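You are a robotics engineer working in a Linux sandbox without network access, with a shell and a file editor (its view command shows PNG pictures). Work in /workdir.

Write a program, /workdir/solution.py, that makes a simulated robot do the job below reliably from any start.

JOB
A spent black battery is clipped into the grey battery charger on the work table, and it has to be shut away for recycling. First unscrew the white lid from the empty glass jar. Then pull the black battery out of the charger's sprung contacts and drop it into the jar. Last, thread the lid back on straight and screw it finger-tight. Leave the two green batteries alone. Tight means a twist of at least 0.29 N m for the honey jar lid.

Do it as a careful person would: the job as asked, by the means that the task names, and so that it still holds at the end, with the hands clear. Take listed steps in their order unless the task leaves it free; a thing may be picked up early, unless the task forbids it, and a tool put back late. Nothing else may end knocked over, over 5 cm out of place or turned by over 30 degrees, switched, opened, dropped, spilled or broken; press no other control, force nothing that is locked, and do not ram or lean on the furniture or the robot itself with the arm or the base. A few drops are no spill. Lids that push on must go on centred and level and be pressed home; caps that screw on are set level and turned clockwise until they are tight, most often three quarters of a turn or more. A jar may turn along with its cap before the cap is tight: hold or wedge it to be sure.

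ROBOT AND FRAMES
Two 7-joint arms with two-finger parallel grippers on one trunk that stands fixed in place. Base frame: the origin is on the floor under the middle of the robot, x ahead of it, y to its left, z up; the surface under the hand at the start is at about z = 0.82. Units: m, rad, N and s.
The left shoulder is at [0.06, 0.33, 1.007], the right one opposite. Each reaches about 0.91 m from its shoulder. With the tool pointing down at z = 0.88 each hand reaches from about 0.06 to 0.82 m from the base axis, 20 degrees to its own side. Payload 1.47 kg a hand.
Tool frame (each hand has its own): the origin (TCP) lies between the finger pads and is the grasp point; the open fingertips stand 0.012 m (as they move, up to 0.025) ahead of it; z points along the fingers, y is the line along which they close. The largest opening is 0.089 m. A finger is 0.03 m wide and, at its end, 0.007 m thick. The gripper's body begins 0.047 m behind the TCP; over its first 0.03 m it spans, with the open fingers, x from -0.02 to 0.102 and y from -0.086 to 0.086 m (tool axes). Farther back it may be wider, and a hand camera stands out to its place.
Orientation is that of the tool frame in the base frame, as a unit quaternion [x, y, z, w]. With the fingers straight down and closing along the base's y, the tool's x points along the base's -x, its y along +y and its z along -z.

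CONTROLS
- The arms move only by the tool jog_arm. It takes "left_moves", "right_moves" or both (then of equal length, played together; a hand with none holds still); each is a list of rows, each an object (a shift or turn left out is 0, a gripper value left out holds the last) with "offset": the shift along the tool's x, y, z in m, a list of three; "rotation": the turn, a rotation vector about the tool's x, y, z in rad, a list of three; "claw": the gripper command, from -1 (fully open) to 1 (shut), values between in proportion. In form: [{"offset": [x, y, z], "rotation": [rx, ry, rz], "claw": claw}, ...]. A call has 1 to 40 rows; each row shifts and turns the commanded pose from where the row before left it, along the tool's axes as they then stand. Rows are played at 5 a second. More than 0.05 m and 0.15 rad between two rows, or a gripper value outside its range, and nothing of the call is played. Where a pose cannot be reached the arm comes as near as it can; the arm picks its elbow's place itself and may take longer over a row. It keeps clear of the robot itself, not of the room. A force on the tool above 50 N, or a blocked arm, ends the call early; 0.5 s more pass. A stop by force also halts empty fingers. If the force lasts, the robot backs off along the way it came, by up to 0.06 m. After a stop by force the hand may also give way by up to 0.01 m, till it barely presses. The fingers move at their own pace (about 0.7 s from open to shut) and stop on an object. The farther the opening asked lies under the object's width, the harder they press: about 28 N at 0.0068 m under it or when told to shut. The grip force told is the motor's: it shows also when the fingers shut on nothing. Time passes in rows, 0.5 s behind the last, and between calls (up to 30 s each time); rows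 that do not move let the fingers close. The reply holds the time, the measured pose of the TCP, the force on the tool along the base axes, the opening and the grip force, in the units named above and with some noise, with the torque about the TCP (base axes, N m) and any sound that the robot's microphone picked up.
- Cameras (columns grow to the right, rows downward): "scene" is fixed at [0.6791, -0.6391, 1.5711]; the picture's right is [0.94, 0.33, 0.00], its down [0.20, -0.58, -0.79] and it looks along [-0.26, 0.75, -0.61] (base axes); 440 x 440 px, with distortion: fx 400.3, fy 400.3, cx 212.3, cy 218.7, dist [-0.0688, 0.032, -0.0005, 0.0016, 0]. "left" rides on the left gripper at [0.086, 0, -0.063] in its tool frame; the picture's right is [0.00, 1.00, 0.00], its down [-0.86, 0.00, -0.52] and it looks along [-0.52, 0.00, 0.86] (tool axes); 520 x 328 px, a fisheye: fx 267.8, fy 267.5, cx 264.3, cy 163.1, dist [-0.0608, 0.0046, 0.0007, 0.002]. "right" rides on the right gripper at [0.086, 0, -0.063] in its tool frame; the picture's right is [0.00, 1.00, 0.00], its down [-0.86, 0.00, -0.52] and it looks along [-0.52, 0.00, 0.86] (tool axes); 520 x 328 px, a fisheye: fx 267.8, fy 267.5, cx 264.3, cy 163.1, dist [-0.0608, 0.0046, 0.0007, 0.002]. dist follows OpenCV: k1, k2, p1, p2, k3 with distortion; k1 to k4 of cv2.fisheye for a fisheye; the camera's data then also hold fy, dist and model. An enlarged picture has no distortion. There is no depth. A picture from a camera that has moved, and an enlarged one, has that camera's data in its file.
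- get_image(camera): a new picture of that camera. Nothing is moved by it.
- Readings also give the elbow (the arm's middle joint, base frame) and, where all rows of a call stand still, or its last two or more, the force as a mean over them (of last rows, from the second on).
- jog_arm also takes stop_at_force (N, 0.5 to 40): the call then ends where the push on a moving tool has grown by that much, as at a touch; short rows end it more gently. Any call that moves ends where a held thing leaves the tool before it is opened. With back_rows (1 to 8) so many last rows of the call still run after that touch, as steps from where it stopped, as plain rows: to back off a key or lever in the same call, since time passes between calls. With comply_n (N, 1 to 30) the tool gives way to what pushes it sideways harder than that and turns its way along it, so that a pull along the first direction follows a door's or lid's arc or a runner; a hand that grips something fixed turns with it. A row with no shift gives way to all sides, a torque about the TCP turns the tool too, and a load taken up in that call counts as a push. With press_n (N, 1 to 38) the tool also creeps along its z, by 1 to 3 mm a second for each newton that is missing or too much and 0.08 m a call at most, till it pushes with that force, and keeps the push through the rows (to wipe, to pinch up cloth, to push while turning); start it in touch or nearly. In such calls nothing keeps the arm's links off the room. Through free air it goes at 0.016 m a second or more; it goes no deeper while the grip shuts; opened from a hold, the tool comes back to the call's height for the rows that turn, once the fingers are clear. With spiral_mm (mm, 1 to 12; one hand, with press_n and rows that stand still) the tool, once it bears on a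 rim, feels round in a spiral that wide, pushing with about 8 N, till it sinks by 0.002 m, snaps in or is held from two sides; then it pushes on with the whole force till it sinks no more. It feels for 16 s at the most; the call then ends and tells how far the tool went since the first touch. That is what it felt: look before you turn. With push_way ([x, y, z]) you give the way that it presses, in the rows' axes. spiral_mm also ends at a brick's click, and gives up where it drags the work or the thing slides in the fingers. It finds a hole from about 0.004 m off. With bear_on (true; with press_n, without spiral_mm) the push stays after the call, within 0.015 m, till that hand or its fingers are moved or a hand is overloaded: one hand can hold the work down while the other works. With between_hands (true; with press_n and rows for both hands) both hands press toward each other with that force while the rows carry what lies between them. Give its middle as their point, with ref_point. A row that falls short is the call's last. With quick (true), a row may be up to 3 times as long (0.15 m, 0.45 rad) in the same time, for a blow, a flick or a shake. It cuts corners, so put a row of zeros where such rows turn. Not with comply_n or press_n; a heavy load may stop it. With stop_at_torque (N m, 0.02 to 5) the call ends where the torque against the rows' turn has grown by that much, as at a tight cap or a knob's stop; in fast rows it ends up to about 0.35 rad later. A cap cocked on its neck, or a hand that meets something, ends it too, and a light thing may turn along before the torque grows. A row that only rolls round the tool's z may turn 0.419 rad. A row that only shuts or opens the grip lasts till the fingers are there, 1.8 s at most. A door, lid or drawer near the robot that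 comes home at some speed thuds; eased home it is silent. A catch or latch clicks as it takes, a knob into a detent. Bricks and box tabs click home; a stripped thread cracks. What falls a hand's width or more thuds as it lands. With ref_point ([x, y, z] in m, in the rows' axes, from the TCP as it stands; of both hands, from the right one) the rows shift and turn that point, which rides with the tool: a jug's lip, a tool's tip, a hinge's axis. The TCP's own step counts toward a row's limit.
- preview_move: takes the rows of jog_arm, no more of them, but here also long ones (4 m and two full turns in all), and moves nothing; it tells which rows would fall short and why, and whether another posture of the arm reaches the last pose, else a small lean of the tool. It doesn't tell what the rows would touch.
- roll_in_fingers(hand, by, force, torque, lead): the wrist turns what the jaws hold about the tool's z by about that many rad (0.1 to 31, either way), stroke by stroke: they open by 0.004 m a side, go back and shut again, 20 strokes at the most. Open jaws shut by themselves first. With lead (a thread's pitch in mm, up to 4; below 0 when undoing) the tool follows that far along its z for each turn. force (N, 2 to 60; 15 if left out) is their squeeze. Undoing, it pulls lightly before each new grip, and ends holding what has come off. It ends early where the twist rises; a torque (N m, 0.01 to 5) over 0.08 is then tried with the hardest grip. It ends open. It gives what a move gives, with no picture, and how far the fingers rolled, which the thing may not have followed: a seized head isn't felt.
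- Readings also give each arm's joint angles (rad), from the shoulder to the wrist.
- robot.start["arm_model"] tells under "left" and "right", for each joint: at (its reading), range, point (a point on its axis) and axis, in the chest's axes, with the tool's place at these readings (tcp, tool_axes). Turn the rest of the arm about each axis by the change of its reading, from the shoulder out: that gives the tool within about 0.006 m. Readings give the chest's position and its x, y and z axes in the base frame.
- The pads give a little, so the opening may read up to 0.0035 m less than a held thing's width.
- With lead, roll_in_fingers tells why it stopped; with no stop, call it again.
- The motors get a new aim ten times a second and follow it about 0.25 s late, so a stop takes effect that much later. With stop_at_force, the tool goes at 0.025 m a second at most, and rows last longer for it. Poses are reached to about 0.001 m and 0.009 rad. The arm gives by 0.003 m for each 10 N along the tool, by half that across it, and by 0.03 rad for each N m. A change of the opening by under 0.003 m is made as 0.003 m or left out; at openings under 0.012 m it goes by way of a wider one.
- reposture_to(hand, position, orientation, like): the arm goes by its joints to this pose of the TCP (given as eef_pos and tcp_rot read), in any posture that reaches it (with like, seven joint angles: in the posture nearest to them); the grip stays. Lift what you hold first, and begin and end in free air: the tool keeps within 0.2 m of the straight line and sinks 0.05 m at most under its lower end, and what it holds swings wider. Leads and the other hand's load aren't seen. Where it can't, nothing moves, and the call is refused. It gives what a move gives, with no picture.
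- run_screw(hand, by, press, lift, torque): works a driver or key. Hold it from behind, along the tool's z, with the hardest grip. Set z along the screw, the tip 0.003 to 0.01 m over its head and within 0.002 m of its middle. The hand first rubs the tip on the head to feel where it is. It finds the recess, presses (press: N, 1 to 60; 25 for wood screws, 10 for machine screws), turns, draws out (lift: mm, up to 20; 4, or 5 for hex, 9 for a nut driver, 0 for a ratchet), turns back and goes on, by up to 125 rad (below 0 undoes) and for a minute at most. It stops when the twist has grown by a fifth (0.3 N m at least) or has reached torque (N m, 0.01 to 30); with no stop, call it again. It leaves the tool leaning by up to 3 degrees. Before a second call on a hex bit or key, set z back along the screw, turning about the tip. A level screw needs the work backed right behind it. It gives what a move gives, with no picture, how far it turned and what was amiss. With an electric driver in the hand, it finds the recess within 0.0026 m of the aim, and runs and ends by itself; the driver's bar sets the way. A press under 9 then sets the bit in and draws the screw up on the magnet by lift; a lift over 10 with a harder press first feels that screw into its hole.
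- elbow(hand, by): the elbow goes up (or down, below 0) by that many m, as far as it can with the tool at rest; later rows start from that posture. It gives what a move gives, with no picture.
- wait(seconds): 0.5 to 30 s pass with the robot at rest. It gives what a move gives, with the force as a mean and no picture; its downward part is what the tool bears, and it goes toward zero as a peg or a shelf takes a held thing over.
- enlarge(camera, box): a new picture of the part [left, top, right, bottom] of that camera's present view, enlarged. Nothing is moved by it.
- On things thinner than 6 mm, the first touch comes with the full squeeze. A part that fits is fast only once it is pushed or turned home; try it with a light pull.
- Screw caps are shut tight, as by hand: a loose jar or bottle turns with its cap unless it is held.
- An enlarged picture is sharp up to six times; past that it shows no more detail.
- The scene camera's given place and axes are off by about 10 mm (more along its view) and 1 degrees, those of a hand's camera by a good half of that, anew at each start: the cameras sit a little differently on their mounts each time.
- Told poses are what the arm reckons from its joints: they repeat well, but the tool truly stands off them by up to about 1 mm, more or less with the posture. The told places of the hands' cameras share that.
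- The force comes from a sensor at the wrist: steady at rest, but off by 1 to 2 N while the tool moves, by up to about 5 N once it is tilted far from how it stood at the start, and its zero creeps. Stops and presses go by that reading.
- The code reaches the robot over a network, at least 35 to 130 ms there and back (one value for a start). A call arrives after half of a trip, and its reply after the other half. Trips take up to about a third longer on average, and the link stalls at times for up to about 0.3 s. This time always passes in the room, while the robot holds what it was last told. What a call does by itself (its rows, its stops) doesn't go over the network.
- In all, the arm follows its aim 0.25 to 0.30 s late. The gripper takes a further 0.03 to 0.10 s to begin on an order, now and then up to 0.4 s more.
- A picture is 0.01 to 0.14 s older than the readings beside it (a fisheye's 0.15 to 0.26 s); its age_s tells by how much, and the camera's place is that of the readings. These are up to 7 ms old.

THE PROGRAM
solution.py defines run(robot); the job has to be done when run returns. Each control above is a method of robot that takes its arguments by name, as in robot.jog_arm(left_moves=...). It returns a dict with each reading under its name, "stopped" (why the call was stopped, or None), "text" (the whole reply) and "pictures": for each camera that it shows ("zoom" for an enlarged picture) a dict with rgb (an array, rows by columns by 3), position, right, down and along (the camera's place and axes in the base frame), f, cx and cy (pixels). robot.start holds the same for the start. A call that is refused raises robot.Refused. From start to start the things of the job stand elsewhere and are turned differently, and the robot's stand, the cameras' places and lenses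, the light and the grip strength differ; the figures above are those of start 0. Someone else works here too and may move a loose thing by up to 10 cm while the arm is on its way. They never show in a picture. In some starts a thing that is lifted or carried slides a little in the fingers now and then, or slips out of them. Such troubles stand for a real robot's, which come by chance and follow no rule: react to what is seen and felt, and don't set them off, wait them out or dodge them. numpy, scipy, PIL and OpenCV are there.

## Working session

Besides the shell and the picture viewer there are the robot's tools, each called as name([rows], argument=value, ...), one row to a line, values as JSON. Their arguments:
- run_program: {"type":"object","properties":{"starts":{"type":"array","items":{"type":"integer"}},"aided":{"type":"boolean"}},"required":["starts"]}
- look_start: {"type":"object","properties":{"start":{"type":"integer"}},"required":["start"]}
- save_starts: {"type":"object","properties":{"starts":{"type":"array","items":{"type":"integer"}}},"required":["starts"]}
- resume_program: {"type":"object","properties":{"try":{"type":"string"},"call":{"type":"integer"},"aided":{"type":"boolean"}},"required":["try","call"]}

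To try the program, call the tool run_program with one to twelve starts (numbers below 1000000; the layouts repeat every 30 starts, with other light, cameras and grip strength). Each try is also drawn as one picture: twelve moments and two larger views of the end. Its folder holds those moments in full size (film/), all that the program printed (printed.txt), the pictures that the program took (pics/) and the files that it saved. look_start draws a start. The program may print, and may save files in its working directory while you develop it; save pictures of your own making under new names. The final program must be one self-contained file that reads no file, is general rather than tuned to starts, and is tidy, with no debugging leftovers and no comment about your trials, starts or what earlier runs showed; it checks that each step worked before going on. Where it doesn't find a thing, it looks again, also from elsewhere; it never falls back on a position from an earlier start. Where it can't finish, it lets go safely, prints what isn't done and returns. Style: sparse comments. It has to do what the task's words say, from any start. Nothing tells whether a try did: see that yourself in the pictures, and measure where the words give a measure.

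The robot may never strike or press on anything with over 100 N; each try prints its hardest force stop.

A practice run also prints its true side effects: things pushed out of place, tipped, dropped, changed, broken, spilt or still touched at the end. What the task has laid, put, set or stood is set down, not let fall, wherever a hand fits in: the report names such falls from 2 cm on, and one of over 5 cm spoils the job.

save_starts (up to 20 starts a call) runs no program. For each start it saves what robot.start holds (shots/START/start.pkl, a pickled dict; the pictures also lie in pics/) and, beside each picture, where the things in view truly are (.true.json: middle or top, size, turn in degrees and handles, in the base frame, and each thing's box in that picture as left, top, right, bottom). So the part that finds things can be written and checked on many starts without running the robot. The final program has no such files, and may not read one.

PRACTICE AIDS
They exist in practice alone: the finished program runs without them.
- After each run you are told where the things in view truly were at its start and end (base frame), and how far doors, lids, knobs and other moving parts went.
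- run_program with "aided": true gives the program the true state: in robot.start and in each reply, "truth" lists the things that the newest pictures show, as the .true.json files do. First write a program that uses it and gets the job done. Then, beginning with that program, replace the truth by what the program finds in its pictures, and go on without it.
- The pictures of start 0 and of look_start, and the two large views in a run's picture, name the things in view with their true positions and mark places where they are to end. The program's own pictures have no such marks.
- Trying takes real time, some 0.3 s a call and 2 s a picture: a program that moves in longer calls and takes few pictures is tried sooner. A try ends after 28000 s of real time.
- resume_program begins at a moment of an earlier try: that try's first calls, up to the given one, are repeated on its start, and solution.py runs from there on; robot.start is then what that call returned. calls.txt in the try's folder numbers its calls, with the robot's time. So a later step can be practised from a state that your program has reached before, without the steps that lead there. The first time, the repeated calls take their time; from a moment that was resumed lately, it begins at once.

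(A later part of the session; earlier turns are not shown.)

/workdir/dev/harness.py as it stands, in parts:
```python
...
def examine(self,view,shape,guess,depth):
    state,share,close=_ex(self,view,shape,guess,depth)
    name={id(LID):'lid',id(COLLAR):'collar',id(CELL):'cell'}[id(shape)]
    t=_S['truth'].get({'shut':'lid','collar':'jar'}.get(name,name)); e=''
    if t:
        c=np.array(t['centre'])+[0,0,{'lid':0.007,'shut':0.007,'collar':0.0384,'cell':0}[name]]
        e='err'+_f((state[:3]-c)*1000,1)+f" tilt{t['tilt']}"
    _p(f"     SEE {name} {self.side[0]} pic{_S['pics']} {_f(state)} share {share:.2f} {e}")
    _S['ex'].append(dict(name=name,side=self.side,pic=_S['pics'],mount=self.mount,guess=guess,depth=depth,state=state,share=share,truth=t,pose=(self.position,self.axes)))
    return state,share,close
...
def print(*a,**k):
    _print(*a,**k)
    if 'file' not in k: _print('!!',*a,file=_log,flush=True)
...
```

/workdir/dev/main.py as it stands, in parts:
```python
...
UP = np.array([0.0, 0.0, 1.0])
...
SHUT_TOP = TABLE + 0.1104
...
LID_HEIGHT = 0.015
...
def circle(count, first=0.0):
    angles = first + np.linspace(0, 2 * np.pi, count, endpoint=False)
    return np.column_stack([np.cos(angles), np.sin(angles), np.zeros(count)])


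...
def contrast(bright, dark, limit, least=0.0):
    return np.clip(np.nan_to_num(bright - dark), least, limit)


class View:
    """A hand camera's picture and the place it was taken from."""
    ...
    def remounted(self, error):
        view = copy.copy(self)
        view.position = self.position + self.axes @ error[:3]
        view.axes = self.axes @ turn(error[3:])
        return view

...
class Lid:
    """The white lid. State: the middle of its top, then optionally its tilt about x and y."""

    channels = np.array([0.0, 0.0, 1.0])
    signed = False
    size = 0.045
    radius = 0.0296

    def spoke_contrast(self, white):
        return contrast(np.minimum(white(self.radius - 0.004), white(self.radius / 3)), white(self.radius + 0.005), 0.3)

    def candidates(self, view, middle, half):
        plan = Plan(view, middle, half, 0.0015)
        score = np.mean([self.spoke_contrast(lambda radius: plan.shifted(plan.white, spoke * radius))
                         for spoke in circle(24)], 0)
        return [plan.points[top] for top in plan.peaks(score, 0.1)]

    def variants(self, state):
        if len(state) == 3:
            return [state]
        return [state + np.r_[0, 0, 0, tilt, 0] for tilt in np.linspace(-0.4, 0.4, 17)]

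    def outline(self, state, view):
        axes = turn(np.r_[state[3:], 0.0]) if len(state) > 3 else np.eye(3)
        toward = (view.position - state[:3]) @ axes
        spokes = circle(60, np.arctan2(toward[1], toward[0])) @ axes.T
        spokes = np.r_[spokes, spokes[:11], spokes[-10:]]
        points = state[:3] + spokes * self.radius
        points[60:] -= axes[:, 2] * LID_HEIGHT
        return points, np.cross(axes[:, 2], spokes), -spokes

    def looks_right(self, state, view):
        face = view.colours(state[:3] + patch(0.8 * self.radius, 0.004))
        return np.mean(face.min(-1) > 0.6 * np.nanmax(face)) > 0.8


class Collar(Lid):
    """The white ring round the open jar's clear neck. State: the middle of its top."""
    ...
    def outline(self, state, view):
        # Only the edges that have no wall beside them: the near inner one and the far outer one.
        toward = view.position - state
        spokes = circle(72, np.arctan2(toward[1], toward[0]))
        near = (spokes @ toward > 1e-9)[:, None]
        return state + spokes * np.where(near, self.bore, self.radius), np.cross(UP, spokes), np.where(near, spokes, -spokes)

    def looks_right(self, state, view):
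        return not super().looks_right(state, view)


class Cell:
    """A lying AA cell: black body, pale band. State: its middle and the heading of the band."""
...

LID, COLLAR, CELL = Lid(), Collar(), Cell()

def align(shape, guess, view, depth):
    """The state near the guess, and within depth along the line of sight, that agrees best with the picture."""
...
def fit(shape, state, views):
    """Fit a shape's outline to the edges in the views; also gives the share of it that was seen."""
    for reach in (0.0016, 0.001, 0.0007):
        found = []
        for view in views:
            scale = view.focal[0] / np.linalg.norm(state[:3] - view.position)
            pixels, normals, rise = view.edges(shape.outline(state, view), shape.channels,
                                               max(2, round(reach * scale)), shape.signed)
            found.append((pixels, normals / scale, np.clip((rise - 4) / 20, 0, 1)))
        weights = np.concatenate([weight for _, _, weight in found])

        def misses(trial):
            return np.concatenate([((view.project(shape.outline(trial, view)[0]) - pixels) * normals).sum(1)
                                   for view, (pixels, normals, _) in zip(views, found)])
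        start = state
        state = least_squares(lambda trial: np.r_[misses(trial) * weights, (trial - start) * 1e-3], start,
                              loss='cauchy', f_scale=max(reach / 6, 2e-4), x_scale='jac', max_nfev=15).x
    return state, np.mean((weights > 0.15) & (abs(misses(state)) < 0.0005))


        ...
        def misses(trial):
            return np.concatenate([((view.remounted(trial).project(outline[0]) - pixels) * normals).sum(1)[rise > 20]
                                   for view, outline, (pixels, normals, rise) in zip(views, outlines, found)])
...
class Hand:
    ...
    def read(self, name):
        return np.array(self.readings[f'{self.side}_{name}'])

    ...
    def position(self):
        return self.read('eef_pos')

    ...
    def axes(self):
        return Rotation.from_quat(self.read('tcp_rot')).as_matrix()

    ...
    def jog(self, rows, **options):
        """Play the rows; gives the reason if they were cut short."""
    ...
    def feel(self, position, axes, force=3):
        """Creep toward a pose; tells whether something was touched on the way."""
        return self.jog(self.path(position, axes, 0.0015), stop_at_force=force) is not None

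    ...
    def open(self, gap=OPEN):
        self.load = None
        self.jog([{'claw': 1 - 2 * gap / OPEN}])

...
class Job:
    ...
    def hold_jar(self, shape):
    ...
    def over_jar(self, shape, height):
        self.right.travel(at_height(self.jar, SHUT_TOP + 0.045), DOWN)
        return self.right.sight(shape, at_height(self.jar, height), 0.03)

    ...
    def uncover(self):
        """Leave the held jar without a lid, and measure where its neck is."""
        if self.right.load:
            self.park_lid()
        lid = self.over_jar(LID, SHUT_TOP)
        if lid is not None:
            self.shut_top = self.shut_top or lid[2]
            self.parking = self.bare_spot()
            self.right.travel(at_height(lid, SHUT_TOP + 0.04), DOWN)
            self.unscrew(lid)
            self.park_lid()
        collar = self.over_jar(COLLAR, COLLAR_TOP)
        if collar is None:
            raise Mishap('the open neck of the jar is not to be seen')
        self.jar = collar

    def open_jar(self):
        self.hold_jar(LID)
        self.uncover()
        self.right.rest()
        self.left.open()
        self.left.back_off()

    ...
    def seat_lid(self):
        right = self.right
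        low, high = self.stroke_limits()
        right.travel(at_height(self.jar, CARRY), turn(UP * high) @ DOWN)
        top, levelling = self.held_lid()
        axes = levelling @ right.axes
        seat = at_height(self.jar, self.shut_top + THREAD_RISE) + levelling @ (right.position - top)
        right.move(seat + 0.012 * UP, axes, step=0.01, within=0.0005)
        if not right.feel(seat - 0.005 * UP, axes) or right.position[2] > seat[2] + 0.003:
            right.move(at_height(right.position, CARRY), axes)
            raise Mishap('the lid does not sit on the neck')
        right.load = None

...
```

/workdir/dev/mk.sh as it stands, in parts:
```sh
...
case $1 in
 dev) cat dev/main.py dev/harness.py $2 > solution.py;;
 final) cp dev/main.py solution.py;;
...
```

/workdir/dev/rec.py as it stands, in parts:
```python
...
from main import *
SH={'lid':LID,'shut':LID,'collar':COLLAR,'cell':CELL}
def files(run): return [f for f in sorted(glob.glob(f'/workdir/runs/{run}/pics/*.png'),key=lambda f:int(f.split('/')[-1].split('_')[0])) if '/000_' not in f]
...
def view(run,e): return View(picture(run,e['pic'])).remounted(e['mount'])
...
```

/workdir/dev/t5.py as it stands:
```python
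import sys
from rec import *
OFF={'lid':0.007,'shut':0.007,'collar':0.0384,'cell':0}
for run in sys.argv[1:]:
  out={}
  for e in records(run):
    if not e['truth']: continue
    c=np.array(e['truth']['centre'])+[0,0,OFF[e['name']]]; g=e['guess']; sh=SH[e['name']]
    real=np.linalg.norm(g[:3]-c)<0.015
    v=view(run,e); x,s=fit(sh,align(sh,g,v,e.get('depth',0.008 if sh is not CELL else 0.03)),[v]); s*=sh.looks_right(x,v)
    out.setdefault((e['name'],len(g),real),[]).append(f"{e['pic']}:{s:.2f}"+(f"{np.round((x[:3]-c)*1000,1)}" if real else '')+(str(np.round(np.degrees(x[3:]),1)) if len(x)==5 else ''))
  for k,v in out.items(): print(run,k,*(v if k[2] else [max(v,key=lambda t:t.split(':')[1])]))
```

resume_program(try="009_start0", call=135, aided=true)

```text
start 0: the program ran to its end; ended at 236 s after 73 calls; force stops 0; side effects: preserve is still touched; preserve/cap is still touched; picture: runs/013_start0/film.png
truly, at the start (base frame, m): honey jar middle [0.378, -0.088, 0.874], turned 74.0 degrees; alkaline battery middle [0.765, 0.08, 0.853], turned 90.0 degrees; honey jar lid middle [0.378, -0.088, 0.924], turned 74.0 degrees; rechargeable battery middle [0.529, 0.05, 0.827], turned -91.0 degrees; expired library card middle [0.55, 0.16, 0.82], turned -100.0 degrees; rechargeable battery middle [0.574, 0.05, 0.827], turned -98.0 degrees; test bay sprung contact middle [0.635, -0.036, 0.851], slid to -0.0 (shut 0.0, open 0.005); expired pool card middle [0.66, 0.16, 0.82], turned -82.0 degrees
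truly, at the end (base frame, m): honey jar middle [0.38, -0.089, 0.874], turned 75.0 degrees; alkaline battery middle [0.391, -0.089, 0.831], turned -91.0 degrees; honey jar lid middle [0.38, -0.088, 0.927], turned -2.0 degrees; rechargeable battery middle [0.529, 0.05, 0.827], turned -91.0 degrees; rechargeable battery middle [0.574, 0.05, 0.827], turned -98.0 degrees; test bay sprung contact middle [0.635, -0.036, 0.851], slid to -0.0 (shut 0.0, open 0.005); coloured pencil middle [0.633, -0.17, 0.824], turned 179.0 degrees; coloured pencil middle [0.633, -0.21, 0.824], turned 179.0 degrees; battery tester middle [0.67, -0.06, 0.838], turned -90.0 degrees; battery tester test button middle [0.675, -0.06, 0.847], slid to -0.0 (shut 0.0, open 0.003); expired library card middle [0.55, 0.16, 0.82], turned -100.0 degrees; coloured pencil middle [0.633, -0.25, 0.824], turned 178.0 degrees; mobile phone middle [0.63, -0.35, 0.824], turned -100.0 degrees; expired pool card middle [0.66, 0.16, 0.82], turned -82.0 degrees; front charging bay sprung contact middle [0.787, 0.105, 0.853], slid to -0.0 (shut 0.0, open 0.005)
truly, parts that move: test bay sprung contact slides from 0 (shut) to 5 (open) mm: -0 at the start, -0 to -0 on the way, -0 at the end; battery tester test button slides from 0 (shut) to 3 (open) mm: -0 at the start, -0 to -0 on the way, -0 at the end; front charging bay sprung contact slides from 0 (shut) to 5 (open) mm: -0 at the start, -0 to -0 on the way, -0 at the end
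as was asked; the commanded pose now lies on the row's line, as far along as the tool got
[1, 0] [8.000e-01 4.000e-01 9.515e+02] True [-0.6, 0.3, -0.2] ([0.38, -0.088, 0.935], 0.0, 0)
STOPPED stopped in row 7 (right hand): the force on the tool changed by as much as was asked; the commanded pose now lies on the row's line, as far along as the tool got
[-1, 0] [-1.200e+00  5.000e-01  9.518e+02] True [-0.6, 0.2, 0.5] ([0.378, -0.088, 0.936], 0.0, 0)
STOPPED stopped in row 7 (right hand): the force on the tool changed by as much as was asked; the commanded pose now lies on the row's line, as far along as the tool got
[-2, 0] [-1.900e+00 -1.000e-01  9.519e+02] True [-0.5, 0.1, 0.5] ([0.378, -0.088, 0.936], -1.0, 1)
STOPPED stopped in row 7 (right hand): the force on the tool changed by as much as was asked; the commanded pose now lies on the row's line, as far along as the tool got
[-3, 0] [-3.000e+00  3.000e-01  9.517e+02] True [-0.7, 0.4, 0.7] ([0.376, -0.088, 0.936], 0.0, 0)
STOPPED stopped in row 7 (right hand): the force on the tool changed by as much as was asked; the commanded pose now lies on the row's line, as far along as the tool got
[0, 3] [8.000e-01 2.500e+00 9.518e+02] True [-0.7, 0.0, 0.6] ([0.38, -0.086, 0.936], 0.0, 0)
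STOPPED stopped in row 8 (right hand): the force on the tool changed by as much as was asked; the commanded pose now lies on the row's line, as far along as the tool got
[0, 2] [  0.    1.7 951.9] True [-0.4, 0.0, 0.7] ([0.379, -0.086, 0.936], 0.0, 0)
[0, 1] [-1.000e-01 -1.000e-01  9.458e+02] False [-0.5, 0.2, 0.1] ([0.379, -0.088, 0.93], 0.0, 0)
[0, -1] [ 1.00e-01 -1.10e+00  9.46e+02] False [-0.6, 0.0, -0.1] ([0.38, -0.09, 0.93], 0.0, 0)
[0, -2] [ 7.000e-01 -1.600e+00  9.456e+02] False [-0.5, 0.3, -0.1] ([0.38, -0.09, 0.929], 0.0, 0)
STOPPED stopped in row 8 (right hand): the force on the tool changed by as much as was asked; the commanded pose now lies on the row's line, as far along as the tool got
[0, -3] [ 3.000e-01 -2.300e+00  9.518e+02] True [-0.3, 0.5, 0.5] ([0.38, -0.091, 0.936], -1.0, 0)
8.599999999999994 [ 4.000e-01 -1.000e-01  9.432e+02] stopped in row 2 (right hand): it sank and bears again, or is held from two sides; the commanded pose is now the measured one [-0.9, 0.4, 0.8] ([0.38, -0.088, 0.927], -2.0, 0) ([0.38, -0.089, 0.874], 75.0, 0) topped in row 2 (right hand): it sank and bears again, or is held from two sides; the commanded pose is now the measured one
[ 5.000e-01 -1.000e-01  9.432e+02] [-1.2, 0.3, 0.2]
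```

View /workdir/dev/v.png

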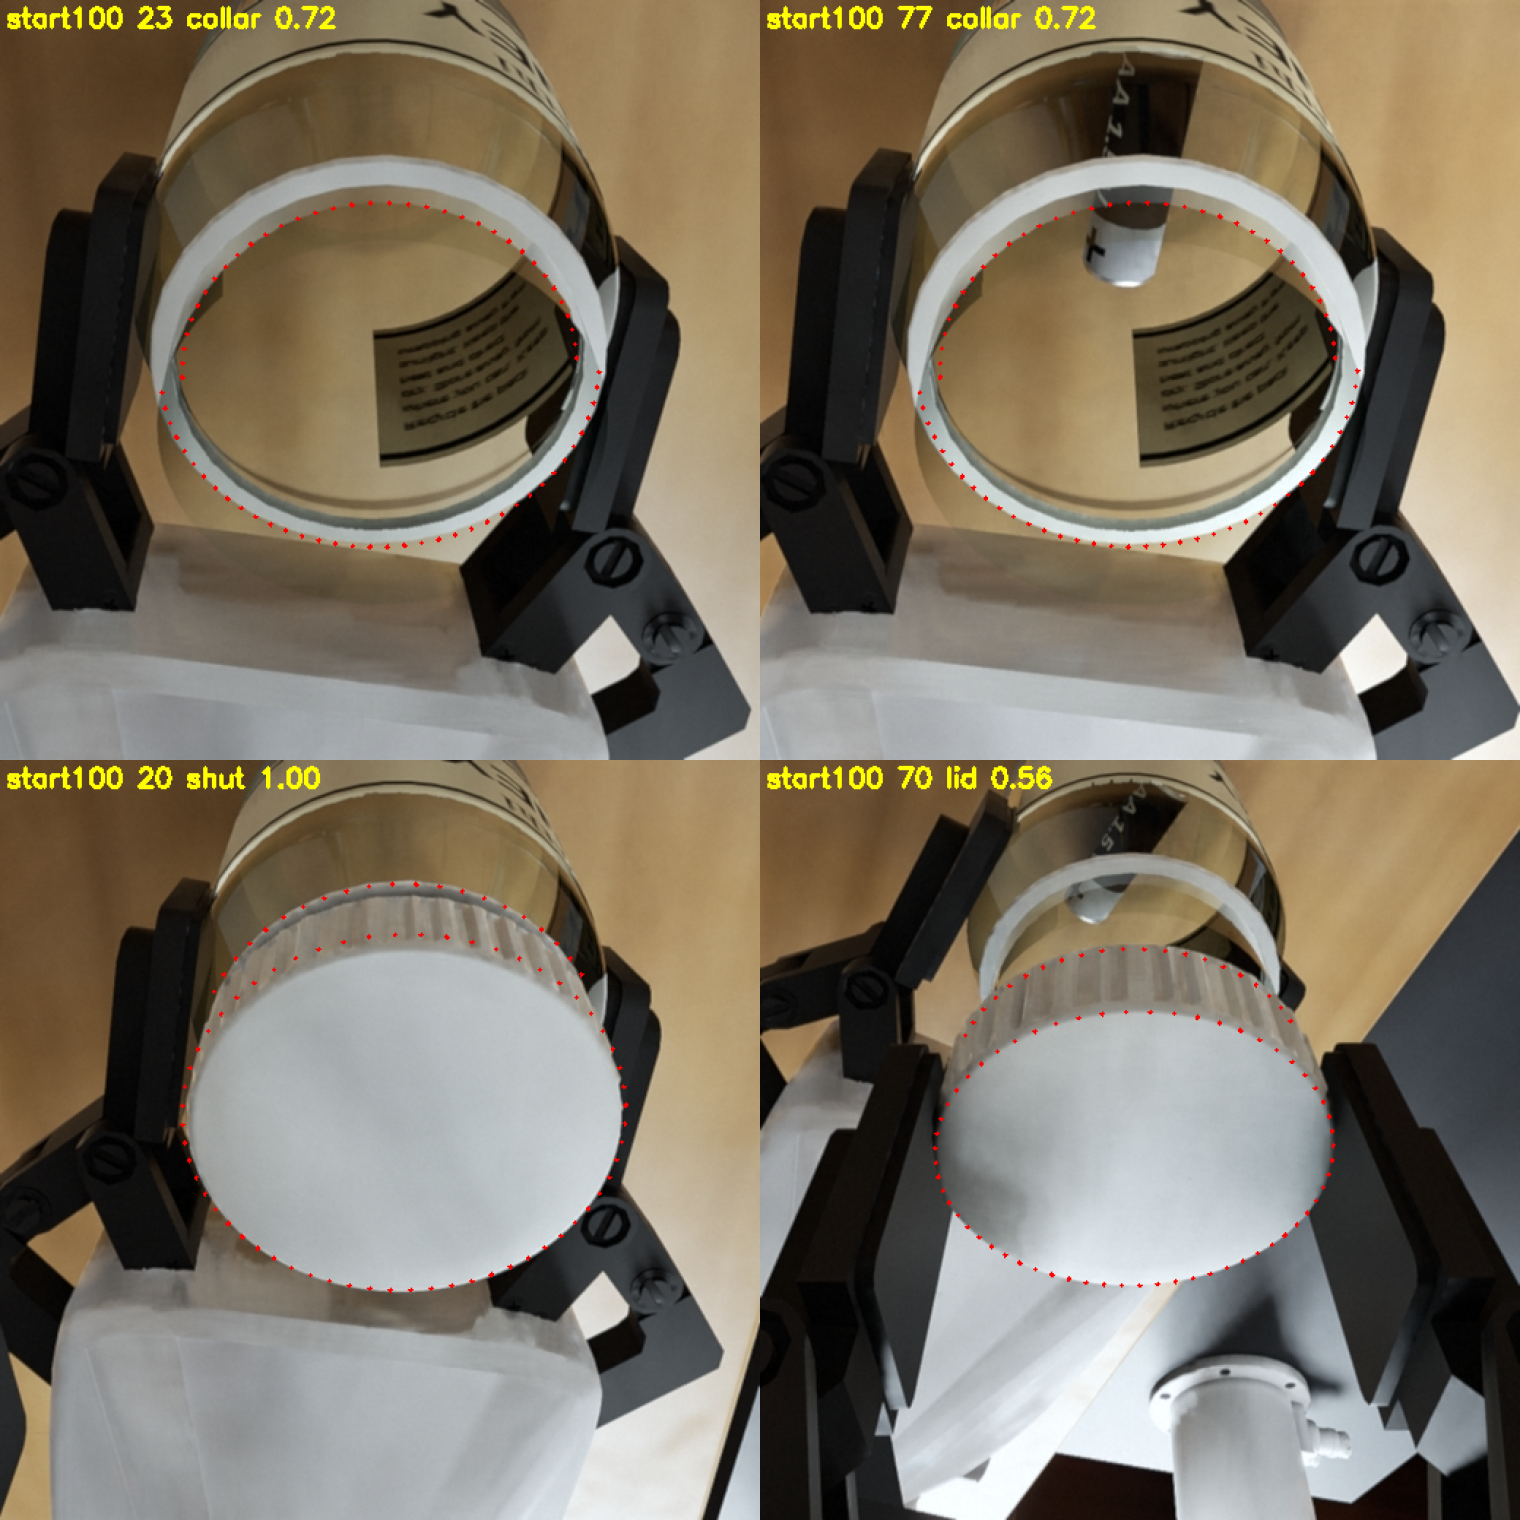

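```bash
cd /workdir/dev; python3 - <<'EOF'
s=open('main.py').read()
s=s.replace('''    """The white lid. State: the middle of its top, then optionally its tilt about x and y."""
''','''    """The white lid, white down to depth. State: the middle of its top, then optionally its tilt about x and y."""
''')
s=s.replace('''    radius = 0.0296

    def spoke_contrast(self, white):
        return contrast(np.minimum''','''    radius = 0.0296
    rounding = 0.0005

    def __init__(self, depth):
        self.depth = depth

    def spoke_contrast(self, white):
        return contrast(np.minimum''')
s=s.replace('''        points[60:] -= axes[:, 2] * LID_HEIGHT
''','''        points[:60] -= (spokes[:60] + axes[:, 2]) * self.rounding
        points[60:] -= axes[:, 2] * self.depth
''')
a=s.index("        # Only the edges that have no wall"); b=s.index("    def looks_right(self, state, view):\n        return not super()")
s=s[:a]+'''        toward = view.position - state
        spokes = circle(60, np.arctan2(toward[1], toward[0]))
        near = spokes @ toward > 1e-9
        outer = state + spokes * self.radius - np.outer(near, UP) * self.depth
        inner = state + spokes[near] * self.bore
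        return np.r_[outer, inner], np.cross(UP, np.r_[spokes, spokes[near]]), np.r_[-spokes, spokes[near]]

'''+s[b:]
s=s.replace("LID, COLLAR, CELL = Lid(), Collar(), Cell()","LID, SHUT_LID, COLLAR, CELL = Lid(LID_HEIGHT), Lid(0.0197), Collar(0.002), Cell()")
s=s.replace("self.over_jar(LID, SHUT_TOP)","self.over_jar(SHUT_LID, SHUT_TOP)").replace("self.hold_jar(LID)","self.hold_jar(SHUT_LID)")
a=s.index("        start = state\n"); b=s.index("    return state, np.mean((weights")
s=s[:a]+'''        room = np.r_[[0.008] * 3, [0.1] * (len(state) - 3)]
        state = least_squares(lambda trial: misses(trial) * weights, state, bounds=(state - room, state + room),
                              loss='cauchy', f_scale=max(reach / 6, 2e-4), x_scale=room, max_nfev=15).x
'''+s[b:]
s=s.replace('''        if not right.feel(seat - 0.005 * UP, axes) or right.position[2] > seat[2] + 0.003:
''','''        touched = right.feel(seat - 0.006 * UP, axes)
        if touched and right.position[2] > seat[2] + 0.003:
            right.jog([{}, {}], press_n=6, spiral_mm=5)
        if not touched or right.position[2] > seat[2] + 0.003:
''')
open('main.py','w').write(s)
h=open('harness.py').read().replace("id(COLLAR):'collar'","id(SHUT_LID):'shut',id(COLLAR):'collar'"); open('harness.py','w').write(h)
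r=open('rec.py').read().replace("'shut':LID","'shut':SHUT_LID"); open('rec.py','w').write(r)
EOF
python3 t5.py 012_start100 012_start101 | sed 's/  */ /g' | grep -v cell
cat > t6.py <<'EOF'
import pickle,numpy as np
from main import *
cal=pickle.load(open('cal.pkl','rb'))
for s in (0,1,2,3,4,5,8,18):
    o=pickle.load(open(f'../runs/007_start{s}/e5.pkl','rb'))
    for k in ('l1','l2','l3'):
        v=View(o[k][0]).remounted(cal[s,'right']); g=o['jar']+[0,0,SHUT_TOP]
        x,sh=fit(SHUT_LID,align(SHUT_LID,g+[0.002,-0.003,0.002],v,0.008),[v]); print('  ',k,np.round((x-g)*1000,1),round(sh,2),end='')
    print()
EOF
python3 t6.py
```

```text
012_start100 ('shut', 3, np.True_) 8:0.86[ 0.8 1.4 -0.5] 16:0.89[ 0.2 1.2 -0.1] 18:0.96[ 0.3 -0.4 1.4] 20:0.88[ 0. -0.6 0.3]
012_start100 ('shut', 3, np.False_) 14:0.86
012_start100 ('collar', 3, np.True_) 23:0.91[ 0.1 -0. -0.6] 35:0.83[ 0.6 0.9 -0.7] 37:0.81[ 0.4 1.2 -1.2] 39:0.83[ 0.5 1.2 -1. ] 41:0.80[ 0.6 1.2 -1. ] 43:0.83[ 0.7 1.3 -1.3] 45:0.81[ 0.4 1.3 -1.1] 47:0.84[ 0.4 1.2 -1. ] 49:0.84[ 0.4 1.3 -1.2] 51:0.99[ 0.1 -0.1 1.2] 53:0.90[ 0.6 0.8 -1.2] 55:0.82[ 0.5 0.6 -0.7] 57:0.85[ 0.5 0.6 -0.7] 59:0.91[ 0.5 0.5 -0.7] 64:0.91[-0. -0.3 -0.8] 77:0.92[ 0. -0.2 -0.7] 90:0.91[-0.1 -0.4 -0.6] 100:0.92[ 0. -0.2 -0.7] 112:0.91[ 0.2 -0.3 -0.8]
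012_start100 ('lid', 3, np.True_) 66:0.91[0.1 0.6 2.3] 68:0.91[-0.5 0.3 0.8] 79:0.86[0.4 0.9 1.8] 81:0.93[-0.6 0.3 0.5] 92:0.86[1.1 0.2 2.1] 94:0.94[ 0.2 -0.2 0.6] 102:0.86[0.1 0.2 2.1] 104:0.85[-0.7 -0.3 0.8] 114:0.86[0. 0.1 1.8] 116:0.88[-0.8 -0.3 0.6]
012_start100 ('lid', 5, np.True_) 70:0.85[-0.8 0.4 -0.9][ 0.1 -0. ] 83:0.89[-0.5 0.2 -0.2][-0.7 -0.6] 96:0.93[-0. -0. -0.6][-0.5 -0.3] 106:0.90[-0.5 -0.4 -0.8][-0.1 -0.4] 118:0.88[-1.4 0.1 -0.4][ 0.2 -0.2]
012_start101 ('shut', 3, np.True_) 8:0.84[-0.2 -2.8 2. ] 14:0.88[ 0.3 -1.2 1.5] 16:0.89[-0.6 -0.6 0.7] 18:0.88[-0.6 -1.1 1.3] 20:0.88[-0.6 -1.2 1.4] 22:0.88[-0.5 -0.4 0.5]
012_start101 ('shut', 3, np.False_) 11:0.20
012_start101 ('collar', 3, np.True_) 25:0.94[-0.5 0.3 -0.5] 33:0.93[-0.7 0.8 -0.9] 35:0.91[-0.9 1. -1.2]
   l1 [ 0.8 -1.3  2.4] 0.94   l2 [ 0.6 -1.1  1.7] 0.93   l3 [ 1.5 -0.3  1.3] 0.88
   l1 [-0.1 -0.8  2.9] 0.94   l2 [-0.2 -0.6  2.1] 0.98   l3 [ 0.9 -0.3  2.2] 0.84
   l1 [ 0.4 -0.4  2.3] 0.88   l2 [ 0.4 -0.2  1.3] 0.86   l3 [0.7 0.3 1.3] 0.89
   l1 [ 0.1 -0.3  1.8] 0.96   l2 [ 0.  -0.2  1.2] 0.94   l3 [0.2 0.  1.4] 0.94
   l1 [ 0.6 -0.3  1.7] 0.9   l2 [ 0.7 -0.4  1.1] 0.88   l3 [ 0.5 -0.5  0.9] 0.96
   l1 [0.7 0.  1.8] 0.94   l2 [ 0.5 -0.   1.1] 0.89   l3 [1.  0.2 1.2] 0.83
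   l1 [-0.4 -0.   2. ] 0.9   l2 [-0.5  0.4  1.5] 0.91   l3 [-0.5  0.5  1.5] 0.91
   l1 [ 0.3 -1.5  2.6] 0.89   l2 [ 0.6 -0.9  2. ] 0.83   l3 [ 1.1 -0.5  2.1] 0.85
```

```bash
cd /workdir && wc -l dev/main.py && sed -n 1,420p dev/main.py
```

```text
915 dev/main.py
"""Unscrew the jar's lid, drop the black battery into the jar and screw the lid back on.

The left hand holds the jar and fetches the battery; the right hand works the lid.
"""
import copy

import cv2
import numpy as np
from scipy.optimize import least_squares
from scipy.spatial.transform import Rotation

UP = np.array([0.0, 0.0, 1.0])
TABLE = 0.82

JAR_WIDTH = 0.069
JAR_GRIP = TABLE + 0.066
RIM = TABLE + 0.108
COLLAR_TOP = TABLE + 0.0924
SHUT_TOP = TABLE + 0.1104
LID_WIDTH = 0.059
LID_HEIGHT = 0.015
LID_GRIP = 0.0085  # TCP above the top of the lid
THREAD_PITCH = 0.004
THREAD_RISE = 0.0035
TIGHT = 0.45
CELL_WIDTH = 0.0145
CELL_LENGTH = 0.05

OPEN = 0.089
CARRY = 0.965
SIDE_PITCH = np.radians(12)
ATTEMPTS = 5


class Mishap(Exception):
    """A step went wrong and may be tried again."""


# Geometry

def unit(vector):
    return np.asarray(vector, float) / np.linalg.norm(vector)


def turn(vector):
    return Rotation.from_rotvec(vector).as_matrix()


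def turn_of(matrix):
    return Rotation.from_matrix(matrix).as_rotvec()


def level(heading):
    return np.array([np.cos(heading), np.sin(heading), 0.0])


def at_height(point, z):
    return np.array([point[0], point[1], z])


def apart(a, b):
    return np.hypot(a[0] - b[0], a[1] - b[1])


def frame(z, x):
    z = unit(z)
    x = unit(x - z * (x @ z))
    return np.column_stack([x, np.cross(z, x), z])


def aim(heading, pitch):
    """Tool axes that point along a heading, pitched down, with the camera on top."""
    ahead = level(heading)
    return frame(ahead * np.cos(pitch) - UP * np.sin(pitch), ahead * np.sin(pitch) + UP * np.cos(pitch))


def circle(count, first=0.0):
    angles = first + np.linspace(0, 2 * np.pi, count, endpoint=False)
    return np.column_stack([np.cos(angles), np.sin(angles), np.zeros(count)])


def lattice(*ranges):
    return np.stack(np.meshgrid(*ranges, indexing='ij'), -1).reshape(-1, len(ranges))


def patch(radius, step=0.002):
    steps = np.arange(-radius, radius + step, step)
    points = lattice(steps, steps, [0.0])
    return points[np.linalg.norm(points, axis=1) <= radius]


def fingertip(gap):
    """How far the fingertips stand ahead of the TCP at this opening."""
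    return np.sqrt(0.055 ** 2 - (gap / 2 - 0.009) ** 2) - 0.030


DOWN = aim(-np.pi / 2, np.pi / 2)


# Pictures

def sample(image, pixels):
    flat = np.asarray(pixels, np.float32).reshape(-1, 1, 2)
    parts = [cv2.remap(image, flat[i:i + 30000], None, cv2.INTER_LINEAR,
                       borderMode=cv2.BORDER_CONSTANT, borderValue=(np.nan,) * 3)
             for i in range(0, len(flat), 30000)]
    return np.concatenate(parts).reshape(pixels.shape[:-1] + image.shape[2:])


def contrast(bright, dark, limit, least=0.0):
    return np.clip(np.nan_to_num(bright - dark), least, limit)


class View:
    """A hand camera's picture and the place it was taken from."""

    def __init__(self, picture):
        self.rgb = cv2.GaussianBlur(np.asarray(picture['rgb'], np.float32), (0, 0), 0.7)
        self.position = np.array(picture['position'], float)
        self.axes = np.column_stack([picture[name] for name in ('right', 'down', 'along')])
        self.focal = np.array([picture['f'], picture.get('fy', picture['f'])])
        self.centre = np.array([picture['cx'], picture['cy']])
        self.fisheye = picture['dist'] if picture.get('model') == 'fisheye' else None

    def remounted(self, error):
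        view = copy.copy(self)
        view.position = self.position + self.axes @ error[:3]
        view.axes = self.axes @ turn(error[3:])
        return view

    def project(self, points):
        local = (points - self.position) @ self.axes
        if self.fisheye is None:
            return local[..., :2] / np.maximum(local[..., 2:], 1e-6) * self.focal + self.centre
        radius = np.linalg.norm(local[..., :2], axis=-1, keepdims=True) + 1e-12
        angle = np.arctan2(radius, local[..., 2:])
        bent = angle * (1 + sum(k * angle ** (2 * i + 2) for i, k in enumerate(self.fisheye)))
        return local[..., :2] * bent / radius * self.focal + self.centre

    def colours(self, points):
        return sample(self.rgb, self.project(points))

    def normals(self, points, tangents, brighter):
        """Pixels of outline points, and their unit normals toward the brighter side."""
        pixels = self.project(points)
        along = self.project(points + 1e-4 * tangents) - pixels
        across = np.stack([along[:, 1], -along[:, 0]], -1)
        across /= np.linalg.norm(across, axis=1, keepdims=True) + 1e-12
        side = ((self.project(points + 1e-4 * brighter) - pixels) * across).sum(1, keepdims=True)
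        return pixels, across * np.sign(side)

    def agreement(self, outline, shifts, channels, probe, limit, signed=True):
        """How well the outline lies on rising edges after each of the shifts; probe in pixels."""
        image = np.log(cv2.GaussianBlur((self.rgb @ channels).astype(np.float32), (0, 0), 0.4 * probe) + 20)
        across = self.normals(*outline)[1] * probe
        pixels = self.project(outline[0] + shifts[:, None])
        rise = contrast(sample(image, pixels + across), sample(image, pixels - across), limit, -limit)
        return (rise if signed else abs(rise)).sum(1)

    def edges(self, outline, channels, reach, signed=True):
        """The strongest rising edge within reach pixels of each outline point."""
        pixels, normals = self.normals(*outline)
        steps = np.arange(-reach - 1, reach + 1.01, 0.5)
        profile = sample(self.rgb, pixels[:, None] + normals[:, None] * steps[:, None]) @ channels
        rise = np.nan_to_num(profile[:, 4:] - profile[:, :-4])
        rise = rise if signed else abs(rise)
        peak = np.clip(rise.argmax(1), 1, rise.shape[1] - 2)
        before, top, after = (rise[np.arange(len(peak)), peak + i] for i in (-1, 0, 1))
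        fraction = np.clip(0.5 * (before - after) / np.minimum(before - 2 * top + after, -1e-6), -1, 1)
        return pixels + normals * (steps[peak + 2] + 0.5 * fraction)[:, None], normals, top


class Plan:
    """A picture laid flat on a level plane, as log brightness of its weakest and strongest channel."""

    def __init__(self, view, middle, half, step):
        self.step = step
        self.margin = int(0.04 / step)
        count = int(half / step) + self.margin
        steps = np.arange(-count, count + 1) * step
        points = middle + np.stack(np.meshgrid(steps, steps, [0.0], indexing='ij'), -1)[:, :, 0]
        rgb = view.colours(points)
        self.white, self.light = np.log(rgb.min(-1) + 15), np.log(rgb.max(-1) + 15)
        self.points = self.shifted(points, np.zeros(2))

    def shifted(self, layer, offset):
        row, column = self.margin + np.round(offset[:2] / self.step).astype(int)
        size = len(layer) - 2 * self.margin
        return layer[row:row + size, column:column + size]

    def peaks(self, score, floor, count=5):
        score = score.astype(np.float32)
        width = 2 * int(0.006 / self.step) + 1
        tops = np.argwhere((score >= cv2.dilate(score, np.ones((width, width)))) & (score > floor))
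        chosen = []
        for top in sorted(map(tuple, tops), key=lambda index: -score[index]):
            if all(apart(self.points[top], self.points[other]) > 0.01 for other in chosen):
                chosen.append(top)
            if len(chosen) == count:
                break
        return chosen


class Lid:
    """The white lid, white down to depth. State: the middle of its top, then optionally its tilt about x and y."""

    channels = np.array([0.0, 0.0, 1.0])
    signed = False
    size = 0.045
    radius = 0.0296
    rounding = 0.0005

    def __init__(self, depth):
        self.depth = depth

    def spoke_contrast(self, white):
        return contrast(np.minimum(white(self.radius - 0.004), white(self.radius / 3)), white(self.radius + 0.005), 0.3)

    def candidates(self, view, middle, half):
        plan = Plan(view, middle, half, 0.0015)
        score = np.mean([self.spoke_contrast(lambda radius: plan.shifted(plan.white, spoke * radius))
                         for spoke in circle(24)], 0)
        return [plan.points[top] for top in plan.peaks(score, 0.1)]

    def variants(self, state):
        if len(state) == 3:
            return [state]
        return [state + np.r_[0, 0, 0, tilt, 0] for tilt in np.linspace(-0.4, 0.4, 17)]

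    def outline(self, state, view):
        axes = turn(np.r_[state[3:], 0.0]) if len(state) > 3 else np.eye(3)
        toward = (view.position - state[:3]) @ axes
        spokes = circle(60, np.arctan2(toward[1], toward[0])) @ axes.T
        spokes = np.r_[spokes, spokes[:11], spokes[-10:]]
        points = state[:3] + spokes * self.radius
        points[:60] -= (spokes[:60] + axes[:, 2]) * self.rounding
        points[60:] -= axes[:, 2] * self.depth
        return points, np.cross(axes[:, 2], spokes), -spokes

    def looks_right(self, state, view):
        face = view.colours(state[:3] + patch(0.8 * self.radius, 0.004))
        return np.mean(face.min(-1) > 0.6 * np.nanmax(face)) > 0.8


class Collar(Lid):
    """The white ring round the open jar's clear neck. State: the middle of its top."""

    signed = True
    bore = 0.0266

    def spoke_contrast(self, white):
        beside = np.maximum(white(self.bore - 0.005), white(self.radius + 0.005))
        return contrast(white((self.radius + self.bore) / 2), beside, 0.3)

    def outline(self, state, view):
        toward = view.position - state
        spokes = circle(60, np.arctan2(toward[1], toward[0]))
        near = spokes @ toward > 1e-9
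        outer = state + spokes * self.radius - np.outer(near, UP) * self.depth
        inner = state + spokes[near] * self.bore
        return np.r_[outer, inner], np.cross(UP, np.r_[spokes, spokes[near]]), np.r_[-spokes, spokes[near]]

    def looks_right(self, state, view):
        return not super().looks_right(state, view)


class Cell:
    """A lying AA cell: black body, pale band. State: its middle and the heading of the band."""

    channels = np.full(3, 1 / 3)
    signed = True
    size = 0.04
    radius, band, foot = 0.0075, 0.0112, -0.023

    def candidates(self, view, middle, half):
        plan = Plan(view, middle + 0.004 * UP, half, 0.001)
        unprinted = np.ones((3, 3))
        pale, dark = cv2.dilate(plan.white, unprinted), cv2.erode(plan.light, unprinted)
        headings = np.linspace(0, 2 * np.pi, 48, endpoint=False)
        scores = []
        for heading in headings:
            def at(layer, along, across=0.0):
                return plan.shifted(layer, level(heading) * along + level(heading + np.pi / 2) * across)
            band = np.min([at(pale, 0.0165, b) for b in (-0.005, 0.005)], 0)
            body = np.max([at(dark, a, b) for a in (-0.018, -0.006, 0.007) for b in (-0.005, 0.005)], 0)
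            score = contrast(band, body, 1.0, -1.0) + contrast(at(plan.light, -0.024), body, 0.6)
            for side in (-0.0115, 0.0115):
                score += 0.5 * contrast(band, at(plan.white, 0.0165, side), 0.6)
                score += 0.25 * sum(contrast(at(plan.light, a, side), body, 0.5) for a in (-0.015, 0.003))
            scores.append(score)
        best = np.argmax(scores, 0)
        return [np.r_[plan.points[top] - 0.004 * UP, headings[best[top]]]
                for top in plan.peaks(np.max(scores, 0), 1.1)]

    def variants(self, state):
        return [state + np.r_[0, 0, 0, swing] for swing in np.linspace(-0.24, 0.24, 9)]

    def bearings(self, state, view):
        axis = level(state[3])
        toward = view.position - state[:3]
        toward -= axis * (toward @ axis)
        return axis, unit(toward), np.cross(axis, unit(toward)), np.linalg.norm(toward)

    def outline(self, state, view):
        axis, toward, across, distance = self.bearings(state, view)
        near = self.radius / distance
        rows = []
        for side in (1, -1):
            flank = side * across * np.sqrt(1 - near ** 2) + toward * near
            rows += [(axis * a + flank * self.radius, axis, -flank) for a in np.linspace(0.013, 0.020, 6)]
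            rows += [(axis * a + flank * self.radius, axis, flank) for a in np.linspace(-0.02, 0.008, 6)]
        for a, brighter in ((self.band, axis), (self.foot, -axis)):
            for angle in np.linspace(-1, 1, 9):
                spoke = toward * np.cos(angle) + across * np.sin(angle)
                rows.append((axis * a + spoke * self.radius, np.cross(axis, spoke), brighter))
        points, tangents, brighter = map(np.array, zip(*rows))
        return points + state[:3], tangents, brighter

    def looks_right(self, state, view):
        axis, toward, across, _ = self.bearings(state, view)

        def colours(stations):
            return view.colours(np.array([state[:3] + axis * a + (toward * np.cos(b) + across * np.sin(b)) * self.radius
                                          for a in stations for b in np.linspace(-1, 1, 7)]))
        body, band = colours(np.linspace(-0.02, 0.008, 9)), np.percentile(colours((0.013, 0.016, 0.019)).min(-1), 70)
        return np.percentile(body.max(-1), 30) < 0.55 * band and np.median(np.ptp(body, axis=-1)) < 0.15 * band


LID, SHUT_LID, COLLAR, CELL = Lid(LID_HEIGHT), Lid(0.0197), Collar(0.002), Cell()


def align(shape, guess, view, depth):
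    """The state near the guess, and within depth along the line of sight, that agrees best with the picture."""
    ray = guess[:3] - view.position
    across = np.arange(-0.007, 0.0071, 0.001)
    shifts = lattice(across, across, np.linspace(-depth, depth, 9)) @ frame(ray, view.axes[:, 0]).T
    probe = 0.001 * view.focal[0] / np.linalg.norm(ray)
    states = shape.variants(guess)
    scores = np.array([view.agreement(shape.outline(state, view), shifts, shape.channels, probe, 0.4, shape.signed)
                       for state in states])
    state, shift = np.unravel_index(scores.argmax(), scores.shape)
    return np.r_[states[state][:3] + shifts[shift], states[state][3:]]


def fit(shape, state, views):
    """Fit a shape's outline to the edges in the views; also gives the share of it that was seen."""
    for reach in (0.0016, 0.001, 0.0007):
        found = []
        for view in views:
            scale = view.focal[0] / np.linalg.norm(state[:3] - view.position)
            pixels, normals, rise = view.edges(shape.outline(state, view), shape.channels,
                                               max(2, round(reach * scale)), shape.signed)
            found.append((pixels, normals / scale, np.clip((rise - 4) / 20, 0, 1)))
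        weights = np.concatenate([weight for _, _, weight in found])

        def misses(trial):
            return np.concatenate([((view.project(shape.outline(trial, view)[0]) - pixels) * normals).sum(1)
                                   for view, (pixels, normals, _) in zip(views, found)])
        room = np.r_[[0.008] * 3, [0.1] * (len(state) - 3)]
        state = least_squares(lambda trial: misses(trial) * weights, state, bounds=(state - room, state + room),
                              loss='cauchy', f_scale=max(reach / 6, 2e-4), x_scale=room, max_nfev=15).x
    return state, np.mean((weights > 0.15) & (abs(misses(state)) < 0.0005))


def finger_outline(gap):
    """Edges of both fingers that the hand's own camera sees, in the tool frame."""
    edges = (([-0.01476, 0, -0.030], [-0.01476, 0, -0.006], 16, [0, -1, 0]),
             ([-0.010, 0, -0.0007], [0.009, 0, -0.0007], 12, [0, -1, 0]),
             ([0.015, 0.003, -0.00094], [0.015, 0.005, -0.00094], 5, [0, 0, 1]),
             ([0.01576, 0.00696, -0.010], [0.01576, 0.00696, -0.004], 6, [0, 1, 0]))
    rows = [np.array([point + [0, gap / 2, fingertip(gap)], unit(np.subtract(b, a)), brighter]) * [1, side, 1]
            for side in (1, -1) for a, b, count, brighter in edges for point in np.linspace(a, b, count)]
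    return [np.array(part) for part in zip(*rows)]


def mount_error(views, outlines):
    """Shift and turn of a camera that lay the fingers' outlines on its pictures, and the share that fits."""
    red = np.array([1.0, 0.0, 0.0])
    shifts = lattice(*[np.arange(-r, r + 1e-6, 0.0015) for r in (0.018, 0.018, 0.027)])
    score = sum(view.agreement(outline, -shifts @ view.axes.T, red, view.focal[0] * 0.015, 3.0)
                for view, outline in zip(views, outlines))
    error = np.r_[shifts[score.argmax()], 0, 0, 0]
    for reach in (0.025, 0.012, 0.006, 0.005):
        found = [view.remounted(error).edges(outline, red, max(3, round(reach * view.focal[0])))
                 for view, outline in zip(views, outlines)]

        def misses(trial):
            return np.concatenate([((view.remounted(trial).project(outline[0]) - pixels) * normals).sum(1)[rise > 20]
                                   for view, outline, (pixels, normals, rise) in zip(views, outlines, found)])
        error = least_squares(lambda trial: np.r_[misses(trial), trial[3:] / 0.02], error, loss='cauchy',
                              f_scale=reach * 80, x_scale=[1e-3] * 3 + [1e-2] * 3).x
    return error, (abs(misses(error)) < 1).sum() / sum(len(outline[0]) for outline in outlines)


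def tint(rgb):
    return np.diff(np.log(rgb + 10), axis=-1)


def unlike_table(view, points, table_points):
    """Which of the points differ in colour from the bare table."""
    table = np.nanmedian(tint(view.colours(table_points)), 0)
    return ~(np.linalg.norm(tint(view.colours(points)) - table, axis=-1) < 0.5 * np.linalg.norm(table))


# Hands

class Hand:
    def __init__(self, robot, readings, side, home, posture):
        self.robot, self.readings, self.side = robot, readings, side
        self.home, self.posture = np.array(home), posture
        self.mount = np.zeros(6)
        self.load = None  # width of what the hand keeps hold of

    def read(self, name):
        return np.array(self.readings[f'{self.side}_{name}'])

    @property
    def position(self):
        return self.read('eef_pos')
```

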